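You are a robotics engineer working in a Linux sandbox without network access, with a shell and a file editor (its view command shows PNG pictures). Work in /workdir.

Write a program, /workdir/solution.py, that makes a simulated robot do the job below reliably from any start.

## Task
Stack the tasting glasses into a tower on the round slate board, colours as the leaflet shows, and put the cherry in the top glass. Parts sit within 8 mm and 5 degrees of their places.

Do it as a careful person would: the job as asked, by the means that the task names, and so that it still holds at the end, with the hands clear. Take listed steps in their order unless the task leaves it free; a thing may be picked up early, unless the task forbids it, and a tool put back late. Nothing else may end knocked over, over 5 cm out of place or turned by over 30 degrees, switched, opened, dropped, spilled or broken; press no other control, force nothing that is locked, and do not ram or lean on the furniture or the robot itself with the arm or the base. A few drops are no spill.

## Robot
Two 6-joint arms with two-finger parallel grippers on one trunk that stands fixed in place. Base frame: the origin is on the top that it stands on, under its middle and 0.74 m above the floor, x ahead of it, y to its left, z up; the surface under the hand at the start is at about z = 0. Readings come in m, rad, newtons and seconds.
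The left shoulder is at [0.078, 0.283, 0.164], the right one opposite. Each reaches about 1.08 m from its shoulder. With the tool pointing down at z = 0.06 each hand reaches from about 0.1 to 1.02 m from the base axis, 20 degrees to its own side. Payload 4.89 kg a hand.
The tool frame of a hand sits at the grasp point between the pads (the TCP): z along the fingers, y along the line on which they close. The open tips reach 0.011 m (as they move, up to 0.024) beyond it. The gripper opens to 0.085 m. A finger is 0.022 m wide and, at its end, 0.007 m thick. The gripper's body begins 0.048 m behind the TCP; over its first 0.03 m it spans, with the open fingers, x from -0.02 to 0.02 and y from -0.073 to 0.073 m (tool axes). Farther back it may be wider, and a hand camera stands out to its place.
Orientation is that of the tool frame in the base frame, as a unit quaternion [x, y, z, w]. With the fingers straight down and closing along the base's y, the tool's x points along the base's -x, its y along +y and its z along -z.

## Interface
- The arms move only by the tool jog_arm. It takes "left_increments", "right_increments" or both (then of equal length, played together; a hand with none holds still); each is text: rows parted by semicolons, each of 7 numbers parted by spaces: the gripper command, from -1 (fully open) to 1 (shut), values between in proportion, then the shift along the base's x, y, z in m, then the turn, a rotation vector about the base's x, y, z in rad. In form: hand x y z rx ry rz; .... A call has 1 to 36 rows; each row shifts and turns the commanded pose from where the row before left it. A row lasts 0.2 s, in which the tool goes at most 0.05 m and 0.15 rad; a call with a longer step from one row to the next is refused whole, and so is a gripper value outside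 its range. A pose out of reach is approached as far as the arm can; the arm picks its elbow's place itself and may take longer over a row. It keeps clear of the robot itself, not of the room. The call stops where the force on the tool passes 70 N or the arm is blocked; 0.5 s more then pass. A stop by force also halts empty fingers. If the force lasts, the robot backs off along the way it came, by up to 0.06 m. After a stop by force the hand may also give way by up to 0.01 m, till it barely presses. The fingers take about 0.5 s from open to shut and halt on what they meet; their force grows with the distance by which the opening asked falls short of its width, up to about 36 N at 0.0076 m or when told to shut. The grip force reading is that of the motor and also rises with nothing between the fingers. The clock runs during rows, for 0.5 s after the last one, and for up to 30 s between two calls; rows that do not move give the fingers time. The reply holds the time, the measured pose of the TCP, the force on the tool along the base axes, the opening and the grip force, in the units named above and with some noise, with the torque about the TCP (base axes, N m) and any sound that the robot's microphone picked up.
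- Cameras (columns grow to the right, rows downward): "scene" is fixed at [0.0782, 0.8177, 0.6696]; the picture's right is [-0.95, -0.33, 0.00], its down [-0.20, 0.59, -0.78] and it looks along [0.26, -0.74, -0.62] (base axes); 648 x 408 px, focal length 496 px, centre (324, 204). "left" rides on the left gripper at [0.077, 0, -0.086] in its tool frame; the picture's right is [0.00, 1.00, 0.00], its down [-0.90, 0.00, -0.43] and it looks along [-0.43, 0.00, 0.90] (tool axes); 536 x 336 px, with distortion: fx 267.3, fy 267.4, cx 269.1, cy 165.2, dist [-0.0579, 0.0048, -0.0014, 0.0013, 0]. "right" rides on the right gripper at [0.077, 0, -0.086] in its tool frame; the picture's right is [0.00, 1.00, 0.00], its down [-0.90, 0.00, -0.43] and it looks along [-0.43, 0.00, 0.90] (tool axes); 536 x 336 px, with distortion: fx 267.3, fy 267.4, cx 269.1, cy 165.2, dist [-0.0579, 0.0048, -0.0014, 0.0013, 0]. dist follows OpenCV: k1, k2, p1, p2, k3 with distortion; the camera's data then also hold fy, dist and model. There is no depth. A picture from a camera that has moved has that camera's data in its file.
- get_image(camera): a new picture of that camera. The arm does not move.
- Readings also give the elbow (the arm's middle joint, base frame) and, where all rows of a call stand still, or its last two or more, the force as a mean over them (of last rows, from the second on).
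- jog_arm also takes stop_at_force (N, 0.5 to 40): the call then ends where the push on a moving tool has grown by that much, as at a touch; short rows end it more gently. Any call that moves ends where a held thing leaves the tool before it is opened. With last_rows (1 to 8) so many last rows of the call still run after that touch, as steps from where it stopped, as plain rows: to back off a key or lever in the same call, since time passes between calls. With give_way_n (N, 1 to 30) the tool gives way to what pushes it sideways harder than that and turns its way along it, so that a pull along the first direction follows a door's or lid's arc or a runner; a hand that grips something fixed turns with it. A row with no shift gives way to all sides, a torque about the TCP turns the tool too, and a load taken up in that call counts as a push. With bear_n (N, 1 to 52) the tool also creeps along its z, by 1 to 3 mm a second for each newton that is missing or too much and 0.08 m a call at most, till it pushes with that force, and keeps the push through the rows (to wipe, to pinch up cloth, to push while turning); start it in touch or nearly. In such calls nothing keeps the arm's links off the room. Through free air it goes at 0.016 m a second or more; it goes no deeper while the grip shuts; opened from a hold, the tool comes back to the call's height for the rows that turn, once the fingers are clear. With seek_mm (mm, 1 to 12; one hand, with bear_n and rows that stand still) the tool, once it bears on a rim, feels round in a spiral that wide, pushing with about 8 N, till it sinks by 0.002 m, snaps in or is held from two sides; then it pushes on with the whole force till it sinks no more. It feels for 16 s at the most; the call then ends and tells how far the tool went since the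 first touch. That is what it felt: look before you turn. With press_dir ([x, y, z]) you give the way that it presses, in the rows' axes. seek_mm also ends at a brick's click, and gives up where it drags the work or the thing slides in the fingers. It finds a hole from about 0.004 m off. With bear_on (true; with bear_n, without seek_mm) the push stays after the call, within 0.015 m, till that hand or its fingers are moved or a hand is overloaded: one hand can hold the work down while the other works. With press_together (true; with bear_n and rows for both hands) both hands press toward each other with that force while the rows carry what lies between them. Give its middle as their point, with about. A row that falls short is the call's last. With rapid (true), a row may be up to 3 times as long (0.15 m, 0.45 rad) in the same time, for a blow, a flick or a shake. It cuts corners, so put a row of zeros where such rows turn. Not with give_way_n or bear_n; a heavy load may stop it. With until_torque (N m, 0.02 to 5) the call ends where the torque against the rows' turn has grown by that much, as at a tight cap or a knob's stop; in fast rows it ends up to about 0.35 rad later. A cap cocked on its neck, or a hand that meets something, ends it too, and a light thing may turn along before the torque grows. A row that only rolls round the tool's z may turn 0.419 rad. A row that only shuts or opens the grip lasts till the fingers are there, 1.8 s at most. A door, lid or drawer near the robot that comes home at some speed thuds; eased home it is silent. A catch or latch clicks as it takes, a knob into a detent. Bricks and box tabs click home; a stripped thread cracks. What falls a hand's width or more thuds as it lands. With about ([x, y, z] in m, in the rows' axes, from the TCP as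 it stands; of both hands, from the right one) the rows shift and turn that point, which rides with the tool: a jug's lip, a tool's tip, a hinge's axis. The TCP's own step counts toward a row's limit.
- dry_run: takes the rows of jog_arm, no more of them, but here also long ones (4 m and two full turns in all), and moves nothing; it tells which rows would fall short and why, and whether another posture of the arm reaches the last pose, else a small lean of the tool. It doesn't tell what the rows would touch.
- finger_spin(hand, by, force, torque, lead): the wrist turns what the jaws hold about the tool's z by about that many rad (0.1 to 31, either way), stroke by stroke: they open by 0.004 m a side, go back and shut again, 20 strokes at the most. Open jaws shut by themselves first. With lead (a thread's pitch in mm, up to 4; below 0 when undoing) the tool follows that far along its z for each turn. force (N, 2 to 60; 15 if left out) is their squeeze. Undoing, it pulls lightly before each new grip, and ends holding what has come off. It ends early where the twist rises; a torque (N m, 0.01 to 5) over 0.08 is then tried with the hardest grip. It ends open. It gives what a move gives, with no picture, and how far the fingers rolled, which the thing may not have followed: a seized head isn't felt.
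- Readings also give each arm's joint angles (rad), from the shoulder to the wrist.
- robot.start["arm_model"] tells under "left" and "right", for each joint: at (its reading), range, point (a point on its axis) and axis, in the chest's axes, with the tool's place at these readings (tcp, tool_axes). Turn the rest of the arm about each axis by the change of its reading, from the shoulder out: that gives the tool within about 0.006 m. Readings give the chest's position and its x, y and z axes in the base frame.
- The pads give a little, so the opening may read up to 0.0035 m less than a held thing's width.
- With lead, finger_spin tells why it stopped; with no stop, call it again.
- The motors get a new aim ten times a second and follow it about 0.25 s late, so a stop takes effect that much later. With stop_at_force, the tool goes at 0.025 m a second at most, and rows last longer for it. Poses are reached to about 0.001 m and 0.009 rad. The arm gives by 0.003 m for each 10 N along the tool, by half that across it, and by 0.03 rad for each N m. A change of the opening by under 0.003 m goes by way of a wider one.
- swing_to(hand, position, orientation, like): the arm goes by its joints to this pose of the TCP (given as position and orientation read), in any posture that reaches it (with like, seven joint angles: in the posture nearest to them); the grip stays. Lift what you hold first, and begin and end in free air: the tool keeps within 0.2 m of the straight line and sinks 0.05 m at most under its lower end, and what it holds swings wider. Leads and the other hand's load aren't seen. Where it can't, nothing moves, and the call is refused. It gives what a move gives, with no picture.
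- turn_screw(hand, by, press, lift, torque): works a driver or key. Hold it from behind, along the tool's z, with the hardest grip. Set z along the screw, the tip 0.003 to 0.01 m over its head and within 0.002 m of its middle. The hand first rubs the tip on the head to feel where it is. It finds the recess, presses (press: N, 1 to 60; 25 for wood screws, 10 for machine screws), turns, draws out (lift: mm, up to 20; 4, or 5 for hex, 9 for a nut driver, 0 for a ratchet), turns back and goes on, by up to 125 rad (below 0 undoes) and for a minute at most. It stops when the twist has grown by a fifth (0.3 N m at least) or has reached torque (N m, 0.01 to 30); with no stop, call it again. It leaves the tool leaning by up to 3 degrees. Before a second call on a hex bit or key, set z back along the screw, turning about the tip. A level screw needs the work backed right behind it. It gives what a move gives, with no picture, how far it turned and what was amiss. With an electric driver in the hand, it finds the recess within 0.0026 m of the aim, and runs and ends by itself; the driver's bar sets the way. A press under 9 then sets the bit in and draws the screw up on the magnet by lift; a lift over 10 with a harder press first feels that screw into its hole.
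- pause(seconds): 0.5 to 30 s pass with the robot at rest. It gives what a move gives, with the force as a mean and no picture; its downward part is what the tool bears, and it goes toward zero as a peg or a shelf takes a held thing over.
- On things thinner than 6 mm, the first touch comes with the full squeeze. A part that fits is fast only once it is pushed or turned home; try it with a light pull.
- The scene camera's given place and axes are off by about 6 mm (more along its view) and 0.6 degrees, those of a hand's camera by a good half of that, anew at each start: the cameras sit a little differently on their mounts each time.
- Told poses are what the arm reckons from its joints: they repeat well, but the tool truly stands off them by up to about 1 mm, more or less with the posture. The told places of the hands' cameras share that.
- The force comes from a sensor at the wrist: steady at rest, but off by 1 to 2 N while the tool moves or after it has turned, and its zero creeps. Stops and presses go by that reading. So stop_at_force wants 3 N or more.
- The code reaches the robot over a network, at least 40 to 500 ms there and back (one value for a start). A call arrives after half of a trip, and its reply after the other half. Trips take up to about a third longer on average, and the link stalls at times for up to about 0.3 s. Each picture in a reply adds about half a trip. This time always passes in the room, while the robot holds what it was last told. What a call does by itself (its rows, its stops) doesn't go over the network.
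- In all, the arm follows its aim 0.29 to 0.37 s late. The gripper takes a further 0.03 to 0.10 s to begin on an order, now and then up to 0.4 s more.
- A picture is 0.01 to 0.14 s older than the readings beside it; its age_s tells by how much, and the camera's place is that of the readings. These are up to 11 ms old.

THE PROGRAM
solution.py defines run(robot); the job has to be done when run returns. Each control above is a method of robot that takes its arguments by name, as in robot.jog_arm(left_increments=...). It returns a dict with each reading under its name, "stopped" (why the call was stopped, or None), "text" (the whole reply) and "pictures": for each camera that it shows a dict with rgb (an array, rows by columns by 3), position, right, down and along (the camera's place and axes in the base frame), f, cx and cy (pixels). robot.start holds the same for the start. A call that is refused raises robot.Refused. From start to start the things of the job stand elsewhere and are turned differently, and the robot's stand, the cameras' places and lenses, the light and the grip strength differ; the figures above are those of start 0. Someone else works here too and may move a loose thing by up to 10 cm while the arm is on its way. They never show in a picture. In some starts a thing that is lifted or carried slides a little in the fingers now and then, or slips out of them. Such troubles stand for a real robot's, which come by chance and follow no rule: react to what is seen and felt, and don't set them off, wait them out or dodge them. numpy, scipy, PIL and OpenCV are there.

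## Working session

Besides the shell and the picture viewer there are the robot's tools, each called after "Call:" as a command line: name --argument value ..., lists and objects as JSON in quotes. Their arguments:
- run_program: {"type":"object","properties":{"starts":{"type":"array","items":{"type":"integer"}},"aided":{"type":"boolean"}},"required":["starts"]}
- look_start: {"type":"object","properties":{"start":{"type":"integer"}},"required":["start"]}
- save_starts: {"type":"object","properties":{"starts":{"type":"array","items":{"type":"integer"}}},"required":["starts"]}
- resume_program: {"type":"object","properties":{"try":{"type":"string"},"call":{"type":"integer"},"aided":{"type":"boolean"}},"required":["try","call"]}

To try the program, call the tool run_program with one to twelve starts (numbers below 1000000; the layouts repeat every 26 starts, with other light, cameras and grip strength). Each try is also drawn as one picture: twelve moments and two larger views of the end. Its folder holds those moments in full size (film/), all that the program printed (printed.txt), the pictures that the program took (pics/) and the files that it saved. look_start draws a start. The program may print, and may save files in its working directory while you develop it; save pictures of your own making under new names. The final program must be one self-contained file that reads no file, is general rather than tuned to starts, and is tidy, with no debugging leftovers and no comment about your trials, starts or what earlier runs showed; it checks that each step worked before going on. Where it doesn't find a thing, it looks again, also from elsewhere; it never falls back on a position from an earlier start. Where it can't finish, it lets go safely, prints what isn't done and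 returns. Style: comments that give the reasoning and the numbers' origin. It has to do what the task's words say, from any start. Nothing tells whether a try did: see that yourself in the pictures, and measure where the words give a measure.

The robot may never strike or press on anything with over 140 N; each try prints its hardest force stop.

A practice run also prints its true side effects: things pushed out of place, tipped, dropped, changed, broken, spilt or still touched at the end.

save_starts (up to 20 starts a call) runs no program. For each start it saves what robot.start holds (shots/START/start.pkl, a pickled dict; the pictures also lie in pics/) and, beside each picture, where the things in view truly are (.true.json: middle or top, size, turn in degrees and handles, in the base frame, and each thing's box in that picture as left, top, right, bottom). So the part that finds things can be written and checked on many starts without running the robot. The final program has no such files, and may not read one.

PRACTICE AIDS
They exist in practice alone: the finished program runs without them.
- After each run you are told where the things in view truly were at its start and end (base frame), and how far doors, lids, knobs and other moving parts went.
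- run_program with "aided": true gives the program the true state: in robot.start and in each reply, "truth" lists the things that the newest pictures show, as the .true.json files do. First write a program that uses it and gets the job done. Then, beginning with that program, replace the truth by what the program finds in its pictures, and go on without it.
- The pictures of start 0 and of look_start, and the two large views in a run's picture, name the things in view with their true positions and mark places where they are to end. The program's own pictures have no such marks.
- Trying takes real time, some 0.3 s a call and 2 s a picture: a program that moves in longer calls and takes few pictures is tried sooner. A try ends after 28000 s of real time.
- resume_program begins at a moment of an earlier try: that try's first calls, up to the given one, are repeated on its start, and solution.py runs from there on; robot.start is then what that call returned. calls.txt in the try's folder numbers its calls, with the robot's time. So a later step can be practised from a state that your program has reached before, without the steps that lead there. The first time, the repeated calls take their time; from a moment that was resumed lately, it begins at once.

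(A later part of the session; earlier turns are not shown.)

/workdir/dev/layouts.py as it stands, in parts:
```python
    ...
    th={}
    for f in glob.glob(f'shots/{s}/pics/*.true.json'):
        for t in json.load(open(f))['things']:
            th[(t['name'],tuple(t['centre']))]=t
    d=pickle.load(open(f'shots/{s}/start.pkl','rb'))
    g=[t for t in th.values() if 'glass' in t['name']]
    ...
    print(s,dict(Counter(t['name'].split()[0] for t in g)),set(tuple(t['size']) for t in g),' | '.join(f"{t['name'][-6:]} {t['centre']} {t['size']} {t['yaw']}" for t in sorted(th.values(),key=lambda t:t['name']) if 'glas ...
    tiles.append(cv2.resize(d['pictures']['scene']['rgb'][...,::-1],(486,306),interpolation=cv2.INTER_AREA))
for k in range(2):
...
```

View /workdir/my/sheet0.jpg

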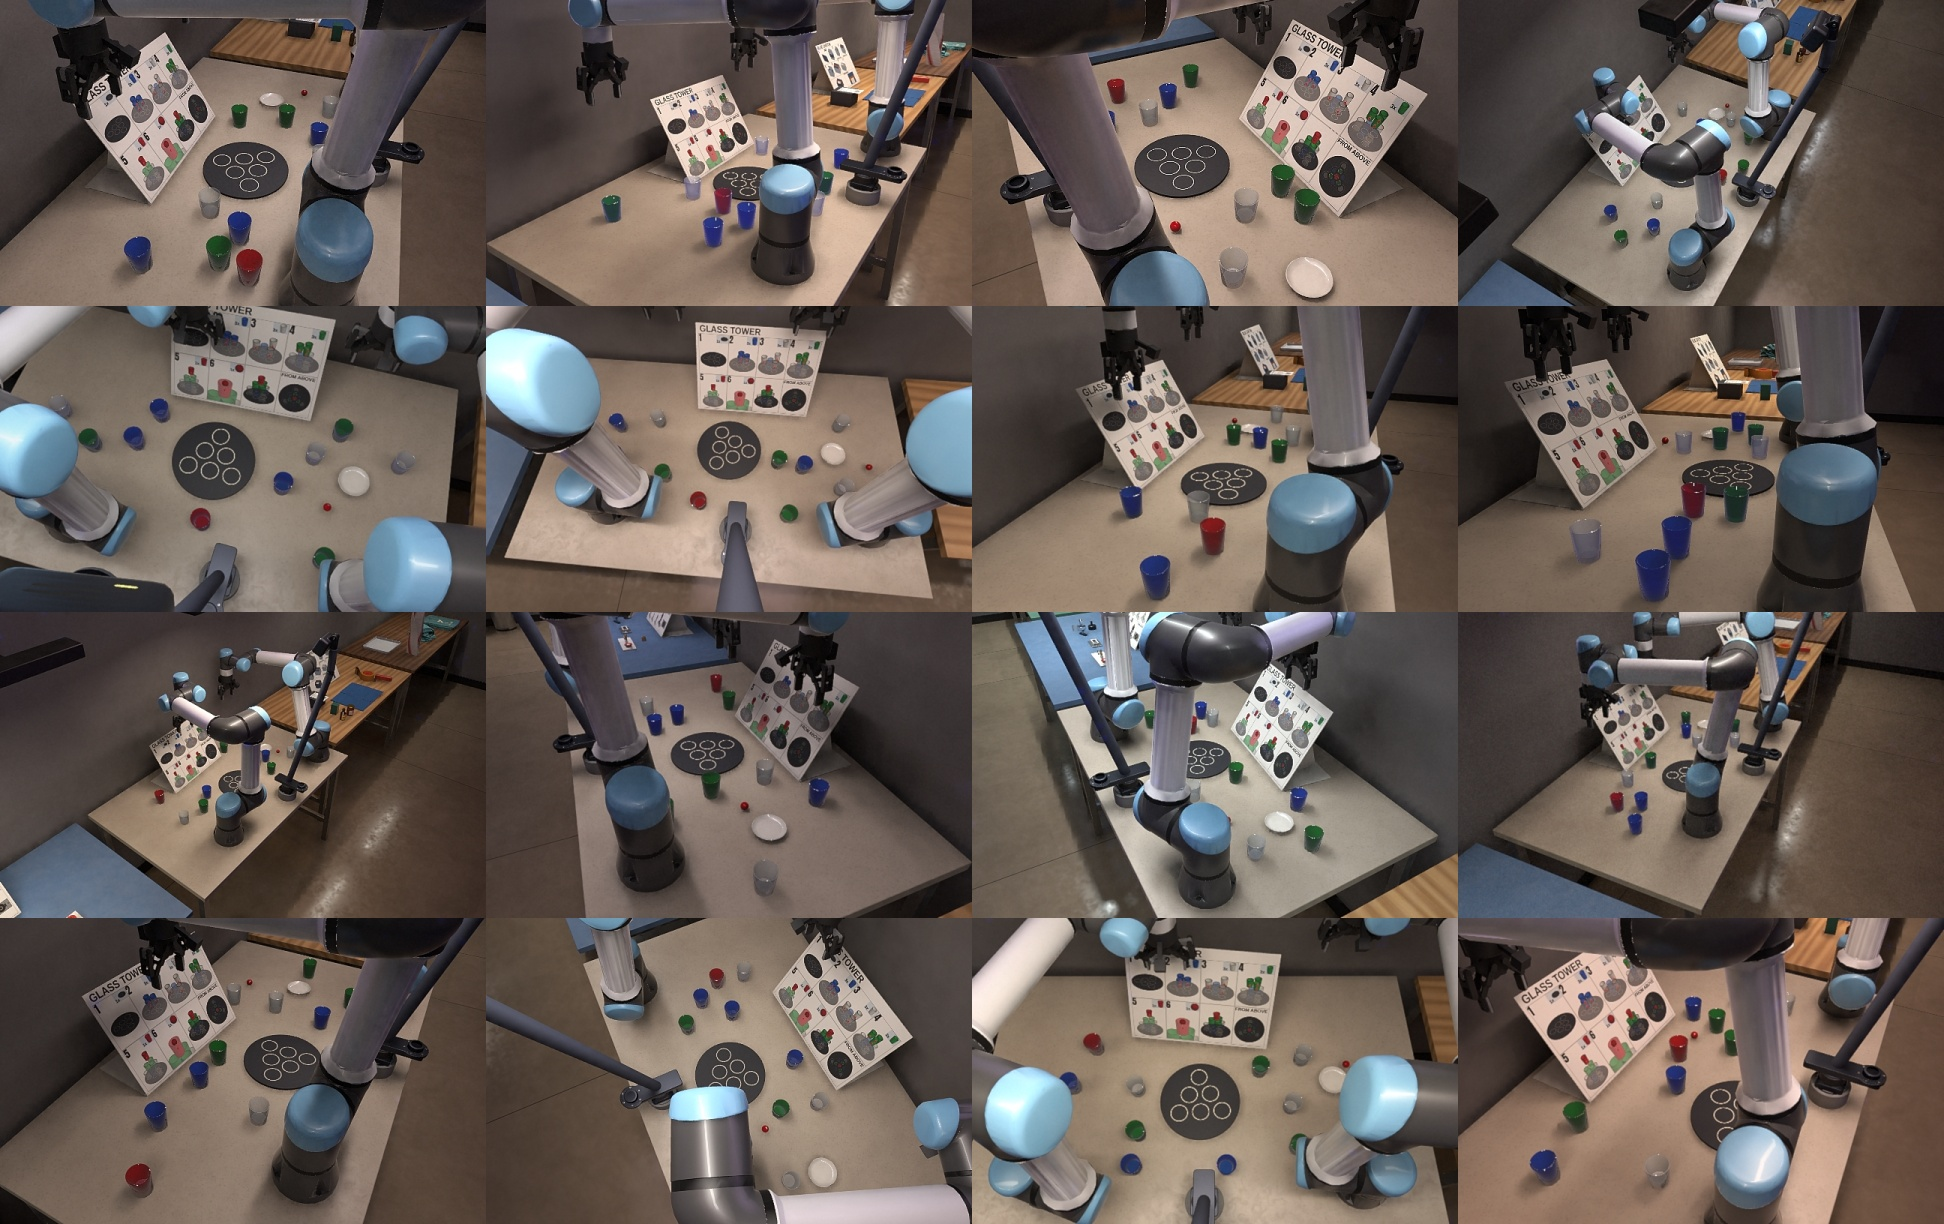

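```bash
cd /workdir && cat > dev/map.py <<'E'
import json,glob,pickle,numpy as np,cv2
img=np.full((900,1500,3),255,np.uint8)
def P(x,y): return (int(750-y*1000),int(780-x*1000))
col={'blue':(255,0,0),'green':(0,160,0),'red':(0,0,255),'clear':(150,150,150)}
L={}
for s in range(40):
    th=L.setdefault(s%26,{})
    for f in glob.glob(f'shots/{s}/pics/*.true.json'):
        for t in json.load(open(f))['things']:
            th[(t['name'],tuple(t['centre']))]=t
    d=pickle.load(open(f'shots/{s}/start.pkl','rb'))
    p=d['pictures']
    if s<30: print(s,d['left_position'],d['right_position'],d['chest position'],d['arm_model']['left']['point'][0],d['arm_model']['right']['point'][0],p['scene']['position'],p['scene']['f'],p['left']['f'],p['left']['rgb'].shape,p['left']['dist'][0])
for k,th in L.items():
    g=np.array([t['centre'][:2] for t in th.values() if 'glass' in t['name']])
    D=np.linalg.norm(g[:,None]-g[None],axis=2)+np.eye(len(g))
    print(k,len(g),round(D.min(),3),end=' ; ')
    for t in th.values():
        c=t['centre']
        if 'glass' in t['name']: cv2.circle(img,P(*c[:2]),8,col[t['name'].split()[0]],2)
        elif 'cocktail' in t['name']: cv2.circle(img,P(*c[:2]),5,(255,0,255),-1)
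        elif 'board' in t['name']: cv2.drawMarker(img,P(*c[:2]),(0,0,0))
        elif 'leaflet' in t['name']: cv2.drawMarker(img,P(*c[:2]),(0,200,200))
for y in (.42,-.42): cv2.circle(img,P(.06,y),75,(0,0,0),2)
for x in np.arange(0,.8,.1): cv2.line(img,P(x,.7),P(x,-.7),(220,220,220)); cv2.putText(img,f'{x:.1f}',P(x,.74),0,.5,(0,0,0))
for y in np.arange(-.7,.71,.1): cv2.line(img,P(0,y),P(.7,y),(220,220,220)); cv2.putText(img,f'{y:.1f}',P(-.03,y),0,.5,(0,0,0))
cv2.imwrite('my/map.png',cv2.resize(img,None,fx=.7,fy=.7,interpolation=cv2.INTER_AREA))
E
python3 dev/map.py
```

```text
0 [0.5175, 0.3451, 0.3157] [0.6158, -0.2416, 0.2816] [-0.0001, 0.0001, 0.164] [0.06, 0.42, 0.0] [0.06, -0.42, 0.0] [0.0782 0.8177 0.6696] 495.5 267.3 (336, 536, 3) -0.0579
1 [0.6139, 0.4241, 0.3219] [0.5336, -0.1735, 0.3134] [0.0, 0.0001, 0.1642] [0.06, 0.42, 0.0] [0.06, -0.42, 0.0] [-0.281   1.1646  0.6378] 560.5 267.3 (336, 536, 3) -0.0579
2 [0.5373, 0.1618, 0.235] [0.4913, -0.2712, 0.3436] [0.0001, -0.0001, 0.164] [0.06, 0.42, 0.0] [0.06, -0.42, 0.0] [-0.001  -0.685   0.6528] 543.6 267.3 (336, 536, 3) -0.0579
3 [0.5417, 0.1463, 0.2777] [0.6026, -0.4403, 0.2356] [-0.0001, -0.0, 0.1642] [0.06, 0.42, 0.0] [0.06, -0.42, 0.0] [-0.3201  0.9879  1.5293] 560.5 267.3 (336, 536, 3) -0.0579
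4 [0.5225, 0.2045, 0.2463] [0.5167, -0.2189, 0.3168] [-0.0001, 0.0001, 0.164] [0.06, 0.42, 0.0] [0.06, -0.42, 0.0] [-0.0823 -0.075   1.0945] 560.5 267.3 (336, 536, 3) -0.0579
5 [0.571, 0.2654, 0.3095] [0.5329, -0.1748, 0.3141] [-0.0, -0.0002, 0.164] [0.06, 0.42, 0.0] [0.06, -0.42, 0.0] [-0.1008  0.0055  0.8338] 332.6 267.3 (336, 536, 3) -0.0579
6 [0.5543, 0.0846, 0.2526] [0.5568, -0.3533, 0.3343] [0.0001, 0.0002, 0.1639] [0.06, 0.42, 0.0] [0.06, -0.42, 0.0] [0.0257 0.8776 0.4904] 491.7 267.3 (336, 536, 3) -0.0579
7 [0.5778, 0.1593, 0.2832] [0.6595, -0.3765, 0.2837] [0.0001, -0.0, 0.164] [0.06, 0.42, 0.0] [0.06, -0.42, 0.0] [0.1121 0.9155 0.4028] 541.8 267.3 (336, 536, 3) -0.0579
8 [0.5189, 0.2131, 0.3419] [0.6536, -0.2822, 0.272] [-0.0, 0.0001, 0.1639] [0.06, 0.42, 0.0] [0.06, -0.42, 0.0] [-0.8757  1.4908  1.5238] 560.5 267.3 (336, 536, 3) -0.0579
9 [0.3828, -0.0623, 0.3261] [0.5135, -0.282, 0.2716] [-0.0002, -0.0001, 0.1641] [0.06, 0.42, 0.0] [0.06, -0.42, 0.0] [ 0.037  -0.9533  0.6658] 480.1 267.3 (336, 536, 3) -0.0579
10 [0.6002, 0.4062, 0.3396] [0.553, -0.0941, 0.3236] [0.0001, -0.0001, 0.164] [0.06, 0.42, 0.0] [0.06, -0.42, 0.0] [-0.2473 -1.0401  0.8864] 560.5 267.3 (336, 536, 3) -0.0579
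11 [0.4856, 0.3958, 0.3232] [0.5568, -0.0624, 0.2908] [-0.0, 0.0, 0.1641] [0.06, 0.42, 0.0] [0.06, -0.42, 0.0] [-0.3927  1.4819  1.032 ] 560.5 267.3 (336, 536, 3) -0.0579
12 [0.4956, 0.264, 0.306] [0.5468, -0.1216, 0.3121] [0.0, -0.0, 0.1641] [0.06, 0.42, 0.0] [0.06, -0.42, 0.0] [-0.024   0.8812  0.7618] 500.9 267.3 (336, 536, 3) -0.0579
13 [0.5509, 0.108, 0.3378] [0.5381, -0.457, 0.313] [-0.0, 0.0, 0.1642] [0.06, 0.42, 0.0] [0.06, -0.42, 0.0] [ 0.0759 -0.3599  1.0932] 463.1 267.3 (336, 536, 3) -0.0579
14 [0.5537, 0.0945, 0.2887] [0.5825, -0.3452, 0.3232] [-0.0001, -0.0, 0.1641] [0.06, 0.42, 0.0] [0.06, -0.42, 0.0] [-0.0743 -0.0231  1.0991] 523.2 267.3 (336, 536, 3) -0.0579
15 [0.6428, 0.3306, 0.2984] [0.5219, -0.2051, 0.321] [-0.0001, 0.0001, 0.1642] [0.06, 0.42, 0.0] [0.06, -0.42, 0.0] [-0.0397  0.7945  0.7708] 555.6 267.3 (336, 536, 3) -0.0579
16 [0.662, 0.4287, 0.2626] [0.5539, -0.089, 0.3072] [0.0, -0.0, 0.1641] [0.06, 0.42, 0.0] [0.06, -0.42, 0.0] [0.0229 0.8735 0.7328] 485.4 267.3 (336, 536, 3) -0.0579
17 [0.4331, 0.4285, 0.2349] [0.5581, -0.064, 0.34] [-0.0002, 0.0, 0.1641] [0.06, 0.42, 0.0] [0.06, -0.42, 0.0] [-0.1573  0.8044  0.6929] 560.5 267.3 (336, 536, 3) -0.0579
18 [0.6088, 0.2606, 0.2854] [0.5269, -0.1922, 0.3309] [-0.0002, 0.0, 0.1642] [0.06, 0.42, 0.0] [0.06, -0.42, 0.0] [ 0.0669 -0.0985  1.0487] 385.4 267.3 (336, 536, 3) -0.0579
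19 [0.5508, 0.1066, 0.3128] [0.612, -0.4837, 0.3426] [-0.0, -0.0001, 0.1642] [0.06, 0.42, 0.0] [0.06, -0.42, 0.0] [-0.0253 -0.0121  1.0752] 464.4 267.3 (336, 536, 3) -0.0579
20 [0.6649, 0.3564, 0.2926] [0.5792, -0.1842, 0.3142] [0.0, 0.0001, 0.1639] [0.06, 0.42, 0.0] [0.06, -0.42, 0.0] [-0.0186 -0.6671  0.6445] 536.7 267.3 (336, 536, 3) -0.0579
21 [0.4486, 0.3956, 0.3344] [0.5552, -0.0806, 0.3217] [0.0001, 0.0002, 0.164] [0.06, 0.42, 0.0] [0.06, -0.42, 0.0] [-0.101   0.0171  0.8353] 273.7 267.3 (336, 536, 3) -0.0579
22 [0.5533, 0.2777, 0.2353] [0.5298, -0.1845, 0.3072] [0.0001, 0.0, 0.164] [0.06, 0.42, 0.0] [0.06, -0.42, 0.0] [0.1055 0.8612 0.6604] 516.5 267.3 (336, 536, 3) -0.0579
23 [0.5894, 0.2914, 0.2959] [0.5246, -0.198, 0.25] [0.0003, -0.0, 0.164] [0.06, 0.42, 0.0] [0.06, -0.42, 0.0] [-0.0319 -0.0983  1.058 ] 306.7 267.3 (336, 536, 3) -0.0579
24 [0.4688, 0.4465, 0.2654] [0.4743, 0.0151, 0.3164] [-0.0, -0.0, 0.1639] [0.06, 0.42, 0.0] [0.06, -0.42, 0.0] [-0.2733  0.3262  1.3961] 560.5 267.3 (336, 536, 3) -0.0579
25 [0.5557, 0.0772, 0.255] [0.63, -0.4993, 0.3031] [0.0002, 0.0, 0.1638] [0.06, 0.42, 0.0] [0.06, -0.42, 0.0] [-0.0443 -0.9118  0.7624] 449.8 267.3 (336, 536, 3) -0.0579
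26 [0.6078, 0.2762, 0.2524] [0.5434, -0.1404, 0.2898] [-0.0001, 0.0, 0.1639] [0.06, 0.42, 0.0] [0.06, -0.42, 0.0] [-0.8519  2.5565  0.6233] 560.5 267.3 (336, 536, 3) -0.0579
27 [0.6532, 0.412, 0.2519] [0.5511, -0.1047, 0.2563] [-0.0001, 0.0002, 0.164] [0.06, 0.42, 0.0] [0.06, -0.42, 0.0] [-0.098   0.0203  0.8384] 296.7 267.3 (336, 536, 3) -0.0579
28 [0.546, 0.1278, 0.307] [0.6367, -0.3227, 0.3291] [-0.0001, -0.0, 0.1641] [0.06, 0.42, 0.0] [0.06, -0.42, 0.0] [-0.2795 -0.8772  0.903 ] 560.5 267.3 (336, 536, 3) -0.0579
29 [0.5371, 0.1625, 0.3422] [0.6046, -0.361, 0.2722] [0.0, -0.0, 0.1641] [0.06, 0.42, 0.0] [0.06, -0.42, 0.0] [-0.0397  0.1074  1.0941] 485.8 267.3 (336, 536, 3) -0.0579
0 10 0.069 ; 1 10 0.101 ; 2 12 0.001 ; 3 11 0.001 ; 4 10 0.108 ; 5 9 0.086 ; 6 10 0.092 ; 7 10 0.089 ; 8 10 0.082 ; 9 10 0.096 ; 10 10 0.082 ; 11 10 0.091 ; 12 10 0.102 ; 13 10 0.098 ; 14 10 0.091 ; 15 9 0.094 ; 16 8 0.086 ; 17 8 0.099 ; 18 10 0.093 ; 19 10 0.088 ; 20 8 0.082 ; 21 7 0.103 ; 22 10 0.089 ; 23 10 0.103 ; 24 9 0.089 ; 25 9 0.096 ; 
```

View /workdir/my/map.png

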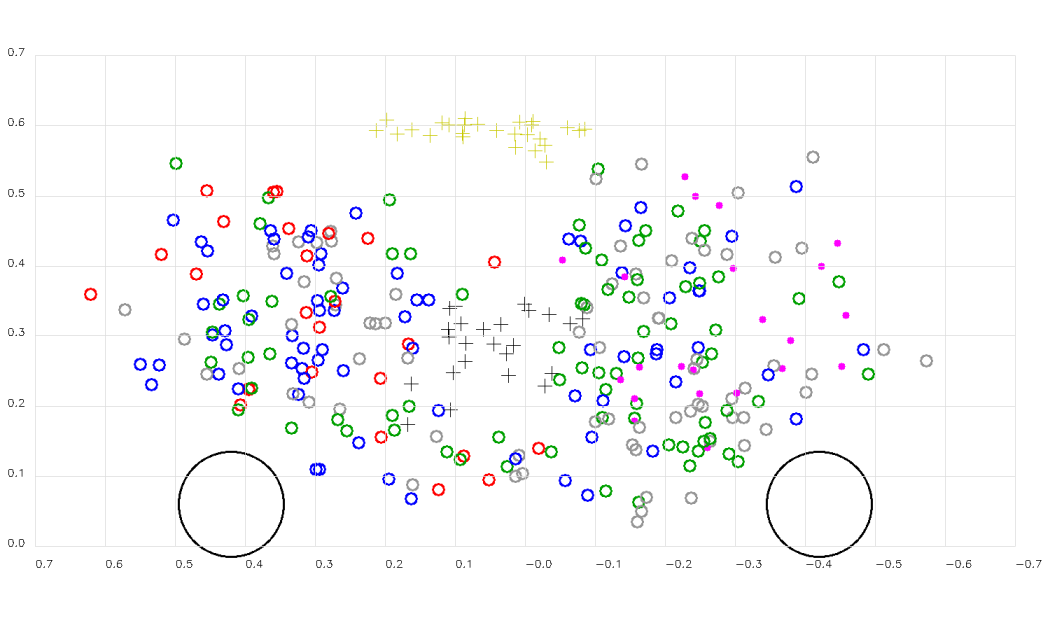

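```bash
cd /workdir && cat > dev/base_explore.py <<'E'
import numpy as np, pickle, time
from scipy.spatial.transform import Rotation as Rot
DOWN=Rot.from_quat([0,1,0,0])
def ori(yaw=0,pitch=0):
    return Rot.from_euler('z',yaw)*Rot.from_euler('y',-pitch)*DOWN
class H:
    def __init__(s,robot):
        s.r=robot; s.last=robot.start; s.g={'left':-1,'right':-1}; s.n=0
    def pose(s,h): return np.array(s.last[h+'_position']),Rot.from_quat(s.last[h+'_orientation'])
    def move(s,h,p,R=None,step=0.045,g=None,**kw):
        if g is not None: s.g[h]=g
        p0,R0=s.pose(h); R=R0 if R is None else R
        d=np.array(p)-p0; w=(R*R0.inv()).as_rotvec()
        n=int(max(1,np.ceil(np.linalg.norm(d)/step),np.ceil(np.linalg.norm(w)/0.14)))
        row=' '.join(f'{v:.6f}' for v in [s.g[h],*(d/n),*(w/n)])
        while n>0:
            k=min(n,36); n-=k
            t=time.time()
            s.last=s.r.jog_arm(**{h+'_increments':';'.join([row]*k)},**kw)
            print('move',h,np.round(p,4),s.last[h+'_position'],s.last[h+'_wrist_force'],s.last[h+'_width'],s.last['stopped'],list(s.last.get('pictures',{})),round(time.time()-t,2),s.last['time'])
            if s.last['stopped']: break
    def pic(s,c,name=None):
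        r=s.r.get_image(camera=c); s.n+=1
        pickle.dump(r,open(f'p{s.n:02d}_{name or c}.pkl','wb')); return r
E
cat dev/base_explore.py - > solution.py <<'E'
def run(robot):
    h=H(robot)
    print(dir(robot))
    h.move('right',[0.45,-0.42,0.35])
    print(h.last['text'])
    h.move('left',[0.35,0.34,0.35])
    h.pic('left')
    h.move('left',[0.36,0.09,0.30],ori(0,0.4))
    r=h.pic('left'); print(r['text'], r.keys())
    h.move('left',[0.47,0.20,0.235],ori(0,0.7)); h.pic('left')
    h.move('left',[0.47,0.09,0.235],ori(0,0.7)); h.pic('left')
    h.move('left',[0.47,-0.02,0.235],ori(0,0.7)); h.pic('left')
    h.move('left',[0.43,-0.02,0.15],ori(0,0.5)); h.pic('left')
    h.move('left',[0.43,0.2,0.15],ori(0,0.5)); h.pic('left')
    h.move('left',[0.33,0.09,0.15],ori(0,0)); h.pic('left')
    r=robot.dry_run(left_increments='-1 0 0 0.2 0 0 0; -1 -0.22 0.21 0 0 0 0; -1 0 0 -0.3 0 0 0'); print(r)
E
```

```text
(no output)
```

Call:
run_program --starts '[0]' --aided true

```text
start 0: the program ran to its end; ended at 18 s after 18 calls; force stops 0; side effects: none; picture: runs/004_start0/film.png
truly, at the start (base frame, m): round slate board middle [0.318, 0.092, 0.005], turned -93.0 degrees; blue tasting glass middle [0.422, 0.454, 0.03], turned 90.0 degrees; blue tasting glass middle [0.156, -0.095, 0.03], turned -86.0 degrees; blue tasting glass middle [0.254, 0.319, 0.03], turned -73.0 degrees; clear tasting glass middle [0.13, 0.009, 0.03], turned 33.0 degrees; clear tasting glass middle [0.345, 0.271, 0.03], turned -95.0 degrees; clear tasting glass middle [0.15, -0.264, 0.03], turned -5.0 degrees; green tasting glass middle [0.269, -0.161, 0.03], turned 24.0 degrees; green tasting glass middle [0.27, 0.396, 0.03], turned -1.0 degrees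; green tasting glass middle [0.409, -0.109, 0.03], turned 16.0 degrees; red tasting glass middle [0.202, 0.407, 0.03], turned 0.0 degrees; cocktail cherry middle [0.254, -0.367, 0.01], turned -101.0 degrees; leaflet middle [0.59, 0.09, 0.133], turned -89.0 degrees; cherry dish middle [0.35, -0.28, 0.006], turned -90.0 degrees
truly, at the end (base frame, m): round slate board middle [0.318, 0.092, 0.005], turned -93.0 degrees; blue tasting glass middle [0.422, 0.454, 0.03], turned 90.0 degrees; blue tasting glass middle [0.156, -0.095, 0.03], turned -86.0 degrees; blue tasting glass middle [0.254, 0.319, 0.03], turned -73.0 degrees; clear tasting glass middle [0.13, 0.009, 0.03], turned 33.0 degrees; clear tasting glass middle [0.345, 0.271, 0.03], turned -95.0 degrees; clear tasting glass middle [0.15, -0.264, 0.03], turned -5.0 degrees; green tasting glass middle [0.269, -0.161, 0.03], turned 24.0 degrees; green tasting glass middle [0.27, 0.396, 0.03], turned -1.0 degrees; green tasting glass middle [0.409, -0.109, 0.03], turned 16.0 degrees; red tasting glass middle [0.202, 0.407, 0.03], turned 0.0 degrees; cocktail cherry middle [0.254, -0.367, 0.01], turned -101.0 degrees; leaflet middle [0.59, 0.09, 0.133], turned -89.0 degrees; cherry dish middle [0.35, -0.28, 0.006], turned -90.0 degrees
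0.3297, 0.0903, 0.1503] [-0.2, 0.6, 0.0] 0.0851 None [] 0.59 16.8
{'stopped': None, 'text': "left hand would fall short: row 2, 3 (row 2: the arm can't take that pose from this posture; short by 0.004 m and 0.0 rad; no clear posture reaches the last pose from here)", 'left hand would fall short': "row 2, 3 (row 2: the arm can't take that pose from this posture; short by 0.004 m and 0.0 rad; no clear posture reaches the last pose from here)", 'truth': [{'name': 'round slate board', 'centre': [0.318, 0.092, 0.005], 'size': [0.234, 0.234, 0.009], 'yaw': -93.0, 'tilt': 0, 'foot_top_z': [0.0, 0.009]}, {'name': 'blue tasting glass', 'centre': [0.422, 0.454, 0.03], 'size': [0.052, 0.052, 0.06], 'yaw': 90.0, 'tilt': 0, 'foot_top_z': [0.0, 0.06]}, {'name': 'blue tasting glass', 'centre': [0.156, -0.095, 0.03], 'size': [0.052, 0.052, 0.06], 'yaw': -86.0, 'tilt': 0, 'foot_top_z': [0.0, 0.06]}, {'name': 'blue tasting glass', 'centre': [0.254, 0.319, 0.03], 'size': [0.052, 0.052, 0.06], 'yaw': -73.0, 'tilt': 0, 'foot_top_z': [0.0, 0.06]}, {'name': 'clear tasting glass', 'centre': [0.13, 0.009, 0.03], 'size': [0.052, 0.052, 0.06], 'yaw': 33.0, 'tilt': 0, 'foot_top_z': [0.0, 0.06]}, {'name': 'clear tasting glass', 'centre': [0.345, 0.271, 0.03], 'size': [0.052, 0.052, 0.06], 'yaw': -95.0, 'tilt': 0, 'foot_top_z': [0.0, 0.06]}, {'name': 'clear tasting glass', 'centre': [0.15, -0.264, 0.03], 'size': [0.052, 0.052, 0.06], 'yaw': -5.0, 'tilt': 0, 'foot_top_z': [0.0, 0.06]}, {'name': 'green tasting glass', 'centre': [0.269, -0.161, 0.03], 'size': [0.052, 0.052, 0.06], 'yaw': 24.0, 'tilt': 0, 'foot_top_z': [0.0, 0.06]}, {'name': 'green tasting glass', 'centre': [0.27, 0.396, 0.03], 'size': [0.052, 0.052, 0.06], 'yaw': -1.0, 'tilt': 0, 'foot_top_z': [0.0, 0.06]}, {'name': 'green tasting glass',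 'centre': [0.409, -0.109, 0.03], 'size': [0.052, 0.052, 0.06], 'yaw': 16.0, 'tilt': 0, 'foot_top_z': [0.0, 0.06]}, {'name': 'red tasting glass', 'centre': [0.202, 0.407, 0.03], 'size': [0.052, 0.052, 0.06], 'yaw': 0.0, 'tilt': 0, 'foot_top_z': [0.0, 0.06]}, {'name': 'cocktail cherry', 'centre': [0.254, -0.367, 0.01], 'size': [0.023, 0.023, 0.02], 'yaw': -101.0, 'tilt': 0, 'foot_top_z': [0.0, 0.02]}, {'name': 'leaflet', 'centre': [0.59, 0.09, 0.133], 'size': [0.42, 0.193, 0.265], 'yaw': -89.0, 'tilt': 0, 'foot_top_z': [0.0, 0.265]}, {'name': 'cherry dish', 'centre': [0.35, -0.28, 0.006], 'size': [0.086, 0.084, 0.013], 'yaw': -90.0, 'tilt': 0, 'foot_top_z': [0.0, 0.013]}], 'pictures': {}}
```

```bash
cd /workdir && ls runs/004_start0 runs/004_start0/pics runs/004_start0/film; head -c 3000 runs/004_start0/printed.txt; echo; cut -c1-200 runs/004_start0/calls.txt | head -8; python3 -c "
import cv2,glob,numpy as np
f=sorted(glob.glob('runs/004_start0/pics/*left.png'))
print(f)
im=[cv2.rotate(cv2.imread(x),cv2.ROTATE_180) for x in f][-8:]
cv2.imwrite('my/leaf.png',cv2.resize(np.vstack([np.hstack([im[2],im[4]]),np.hstack([im[6],im[5]])]),None,fx=1.7,fy=1.7,interpolation=cv2.INTER_CUBIC))
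cv2.imwrite('my/leaf2.png',cv2.resize(np.vstack([np.hstack([im[0],im[1]]),np.hstack([im[3],im[7]])]),None,fx=1.5,fy=1.5,interpolation=cv2.INTER_CUBIC))
"
```

```text
runs/004_start0:
calls.txt
film
film.png
p01_left.pkl
p02_left.pkl
p03_left.pkl
p04_left.pkl
p05_left.pkl
p06_left.pkl
p07_left.pkl
p08_left.pkl
pics
printed.txt
solution.py

runs/004_start0/film:
00_0s.png
01_0s.png
02_6s.png
03_6s.png
04_6s.png
05_11s.png
06_11s.png
07_17s.png
08_17s.png
09_17s.png
10_18s.png
11_18s.png

runs/004_start0/pics:
000_left.json
000_left.png
000_right.json
000_right.png
000_scene.json
000_scene.png
003_left.json
003_left.png
006_left.json
006_left.png
008_left.json
008_left.png
010_left.json
010_left.png
013_left.json
013_left.png
015_left.json
015_left.png
017_left.json
017_left.png
020_left.json
020_left.png
['Refused', '__class__', '__delattr__', '__dict__', '__dir__', '__doc__', '__eq__', '__firstlineno__', '__format__', '__ge__', '__getattr__', '__getattribute__', '__getstate__', '__gt__', '__hash__', '__init__', '__init_subclass__', '__le__', '__lt__', '__module__', '__ne__', '__new__', '__reduce__', '__reduce_ex__', '__repr__', '__setattr__', '__sizeof__', '__static_attributes__', '__str__', '__subclasshook__', '__weakref__', '_answer', '_n', 'start']
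move right [ 0.45 -0.42  0.35] [0.4497, -0.4195, 0.3501] [-0.1, 0.3, 0.3] 0.0851 None [] 0.75 2.0
time: 2.0
left_position: [0.5175, 0.3449, 0.3157]
left_orientation: [0.001, 1.0, 0.0, 0.0]
left_wrist_force: [-0.1, 0.6, 0.0]
left_wrist_torque: [-0.08, -0.03, -0.01]
left_width: 0.0851
left_grasp_force: 0.0
left_joint angles: [-0.131, -0.112, 0.0, 1.754, 1.644, 1.571, -0.131]
left_elbow: [0.0143, 0.4072, 0.586]
right_position: [0.4497, -0.4195, 0.3501]
right_orientation: [0.0, 1.0, 0.002, 0.002]
right_wrist_force: [-0.1, 0.3, 0.3]
right_wrist_torque: [-0.03, -0.01, 0.0]
right_width: 0.0851
right_grasp_force: 0.0
right_joint angles: [-0.353, -0.302, 0.0, 1.815, 1.517, 1.567, -0.353]
right_elbow: [-0.0559, -0.3702, 0.5701]
right joints allow a turn about the tool's z of: [3.316, -2.618]
chest position: [-0.0001, 0.0001, 0.164]
chest axes: [[1.0, -0.0001, 0.0], [0.0001, 1.0, 0.0], [0.0, 0.0, 1.0]]
move left [0.35 0.34 0.35] [0.3494, 0.3405, 0.3502] [-0.2, 0.4, -0.6] 0.0851 None [] 0.59 3.6
move left [0.36 0.09 0.3 ] [0.3602, 0.0889, 0.2995] [-0.8, 0.1, 0.0] 0.0851 None [] 0.72 5.9
taken dict_keys(['stopped', 'text', 'taken', 'truth', 'pictures'])
move left [0.47  0.2   0.235] [0.4703, 0.201, 0.2355] [-1.4, -0.4, 0.7] 0.0851 None [] 0.63 7.9
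move left [0.47  0.09  0.235] [0.4694, 0.0892, 0.2347] [-0.9, -0.2, 0.4] 0.0851 None [] 0.53 9.6
move left [ 0.47  -0.02   0.235] [0.4705, -0.0199, 0.2349] [-0.6, -0.8, 0.8] 0.0851 None [] 0.53 11.3
move left [ 0.43 -0.02  0.15] [0.4297, -0.0198, 0.1504] [-0.5, -0.6, 0.5] 0.0851 None [] 0.52 12.9
move left [0.43 0.2  0.15] [0.4304, 0.2004, 0.1498] [-0.6, -0.5, 0.5] 0.0851 None [] 0.66 15.0
move left [0.33 0.09 0.15] [0.3297, 0.0903, 0.1503] [-0.2, 0.6, 0.0] 0.0851 None [] 0.59 16.8
{'stopped': None, 'text': "left hand would fall short: row 2, 3 (row 2: the arm can't take that pose from this posture; short by 0.004 m and 0.0 rad; no clear posture reaches the last pose from here)", 'left hand would fall short': "row 2, 3 (row 2: the arm can't take that pose from this posture; short by 0.004 m and 0.0 rad; no clear posture reaches the last pose from here)", 'truth': [{'name': 'round slate board', 'centre': [0.318, 0.092, 0.005], 'size': [0.234, 0.234, 0.009], 'yaw': -93.0, 'tilt': 0, 'foot_top_z': [0.0, 0.009]}, {'name': 'blue tasting glass', 'centre': [0.422, 0.454, 0.03], 'size': [0.052, 0.052, 0.06], 'yaw': 90.0, 'tilt': 0, 'foot_top_z': [0.0, 0.06]}, {'name': 'blue tasting glass', 'centre': [0.156, -0.095, 0.03], 'size': [0.052, 0.052, 0.06], 'yaw': -86.0, 'tilt': 0,
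1 2.0 s jog_arm
2 3.6 s jog_arm
3 3.8 s get_image
4 5.9 s jog_arm
5 6.0 s get_image
6 7.9 s jog_arm
7 8.1 s get_image
8 9.6 s jog_arm
['runs/004_start0/pics/000_left.png', 'runs/004_start0/pics/003_left.png', 'runs/004_start0/pics/006_left.png', 'runs/004_start0/pics/008_left.png', 'runs/004_start0/pics/010_left.png', 'runs/004_start0/pics/013_left.png', 'runs/004_start0/pics/015_left.png', 'runs/004_start0/pics/017_left.png', 'runs/004_start0/pics/020_left.png']
```

View /workdir/my/leaf.png

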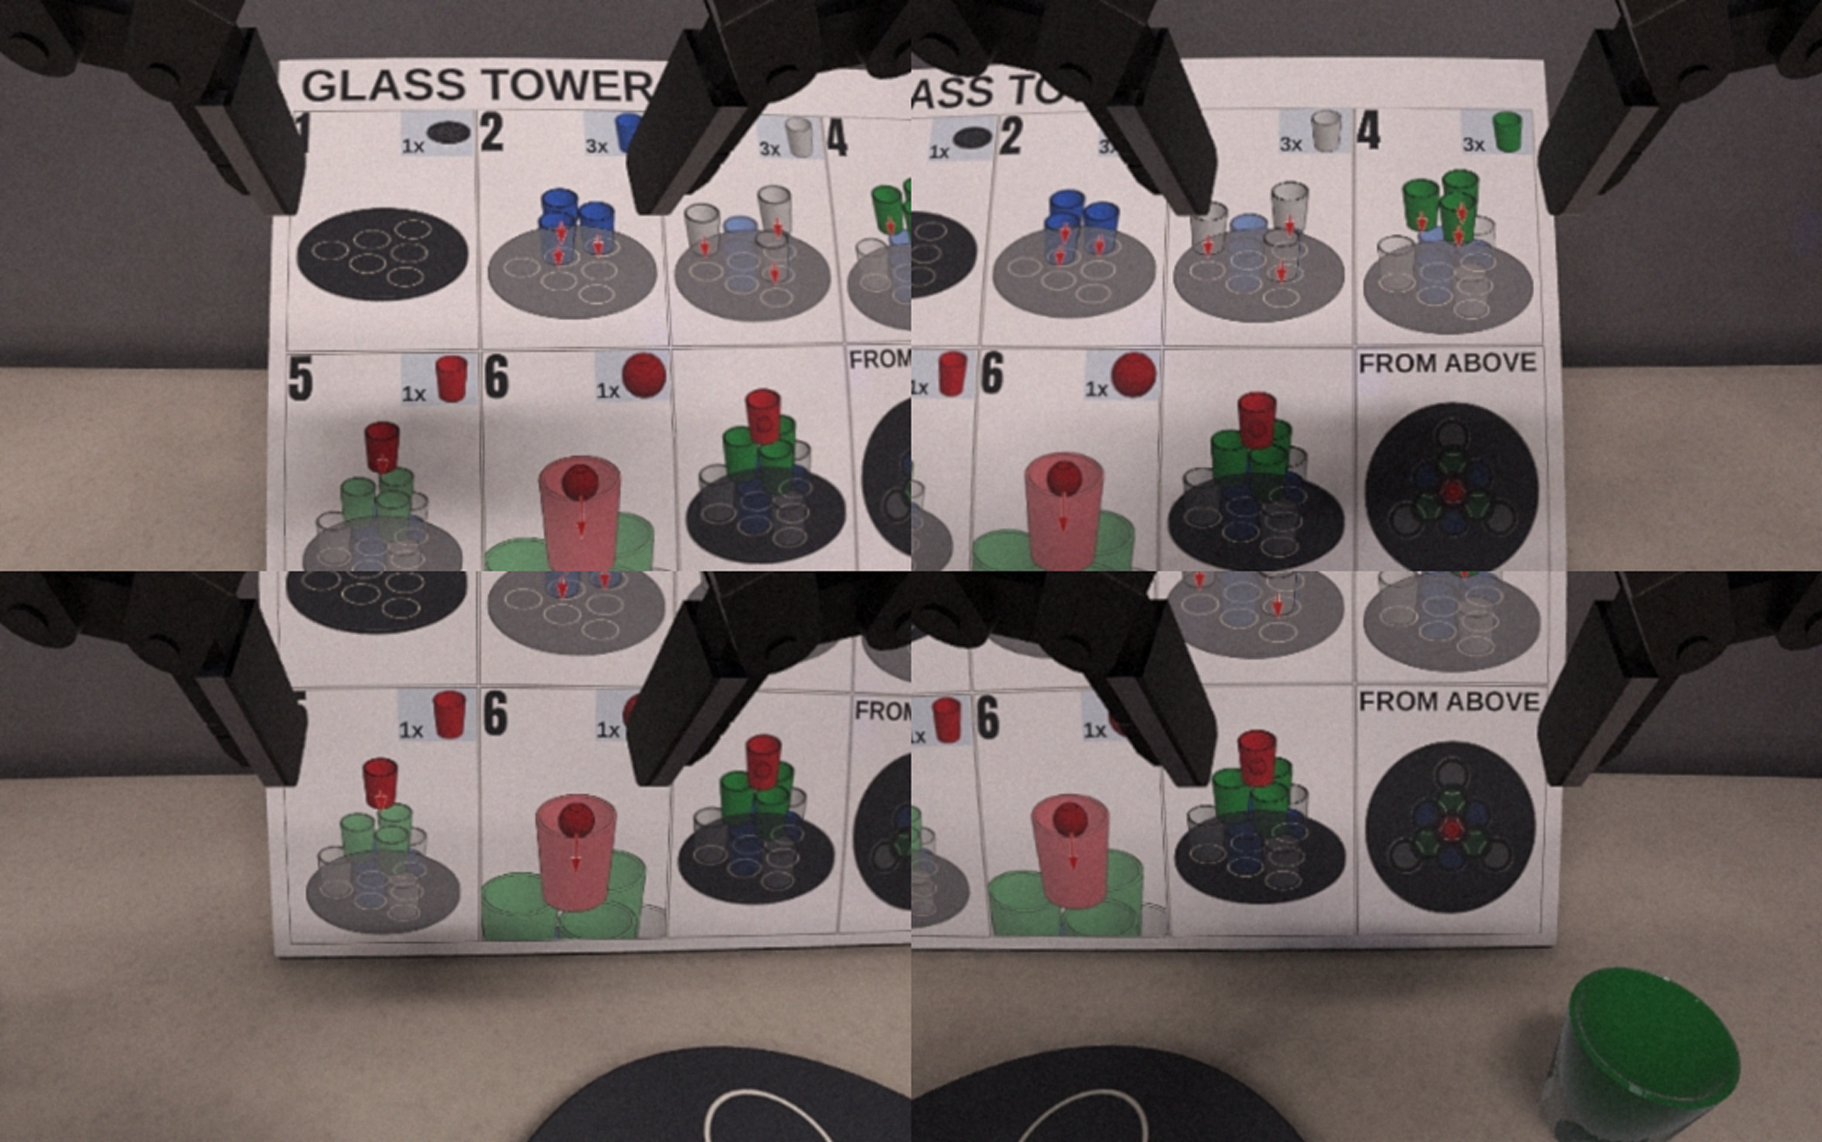

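View /workdir/my/leaf2.png

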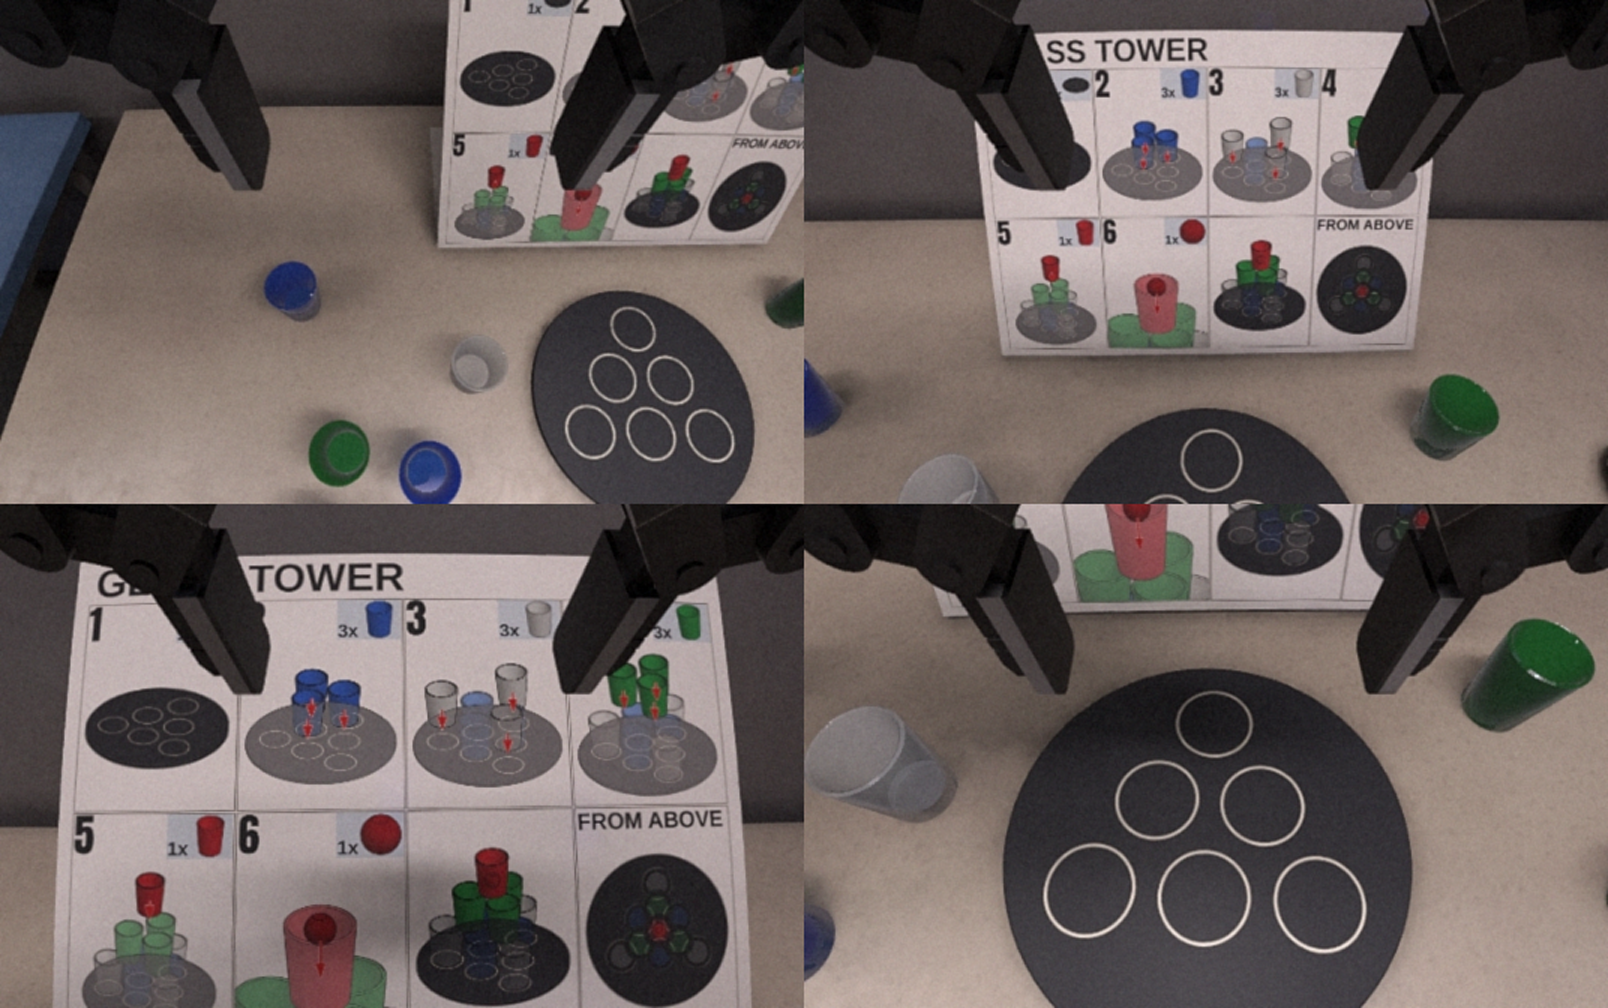

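```bash
cd /workdir
cat dev/base_explore.py - > solution.py <<'E'
def run(robot):
    h=H(robot)
    h.move('right',[0.45,-0.42,0.36])
    h.move('left',[0.35,0.34,0.36])
    for yaw in (0,1.2,-1.2,-2.4,-3.3):
        h.move('left',[0.318,0.092,0.19],ori(yaw,0)); h.pic('left','board')
    h.move('left',[0.2,0.03,0.22],ori(-3.14,0.3)); h.pic('left','pole')
    h.move('left',[0.25,0.03,0.45],ori(-3.14,0.9)); h.pic('left','pole')
    h.move('left',[0.2,0.15,0.3],ori(-2.3,0.3)); h.pic('left','pole')
    h.move('left',[0.345,0.271,0.12],ori(-1.57,0)); h.pic('left','clear')
    h.move('left',[0.345,0.271,0.09],ori(0,0)); h.pic('left','clear')
    h.move('left',[0.345,0.271,0.05],ori(0,0)); h.pic('left','clear')
    for g in (-0.15,-0.05,0.1,1):
        h.move('left',[0.345,0.271,0.05],ori(0,0),g=g); print(h.last['left_grasp_force'],[t for t in h.last['truth'] if 'clear' in t['name']][1])
    h.pic('left','held')
    h.move('left',[0.345,0.271,0.15],ori(0,0)); h.pic('left','held')
    h.move('left',[0.33,0.15,0.2],ori(0,0)); h.pic('left','held')
    print(robot.pause(seconds=1)['left_wrist_force'],[t for t in h.last['truth'] if 'clear' in t['name']])
    h.move('right',[0.33,-0.15,0.3],ori(1.2,0.3))
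    h.move('right',[0.33,-0.02,0.25],ori(1.57,0.7)); h.pic('right','hand')
    h.move('left',[0.33,0.15,0.2],ori(1.57,0)); h.pic('right','hand')
    h.move('left',[0.33,0.15,0.2],ori(-0.8,0));h.move('left',[0.33,0.15,0.2],ori(-1.57,0)); h.pic('right','hand')
    h.pic('scene')
E
```

```text
(no output)
```

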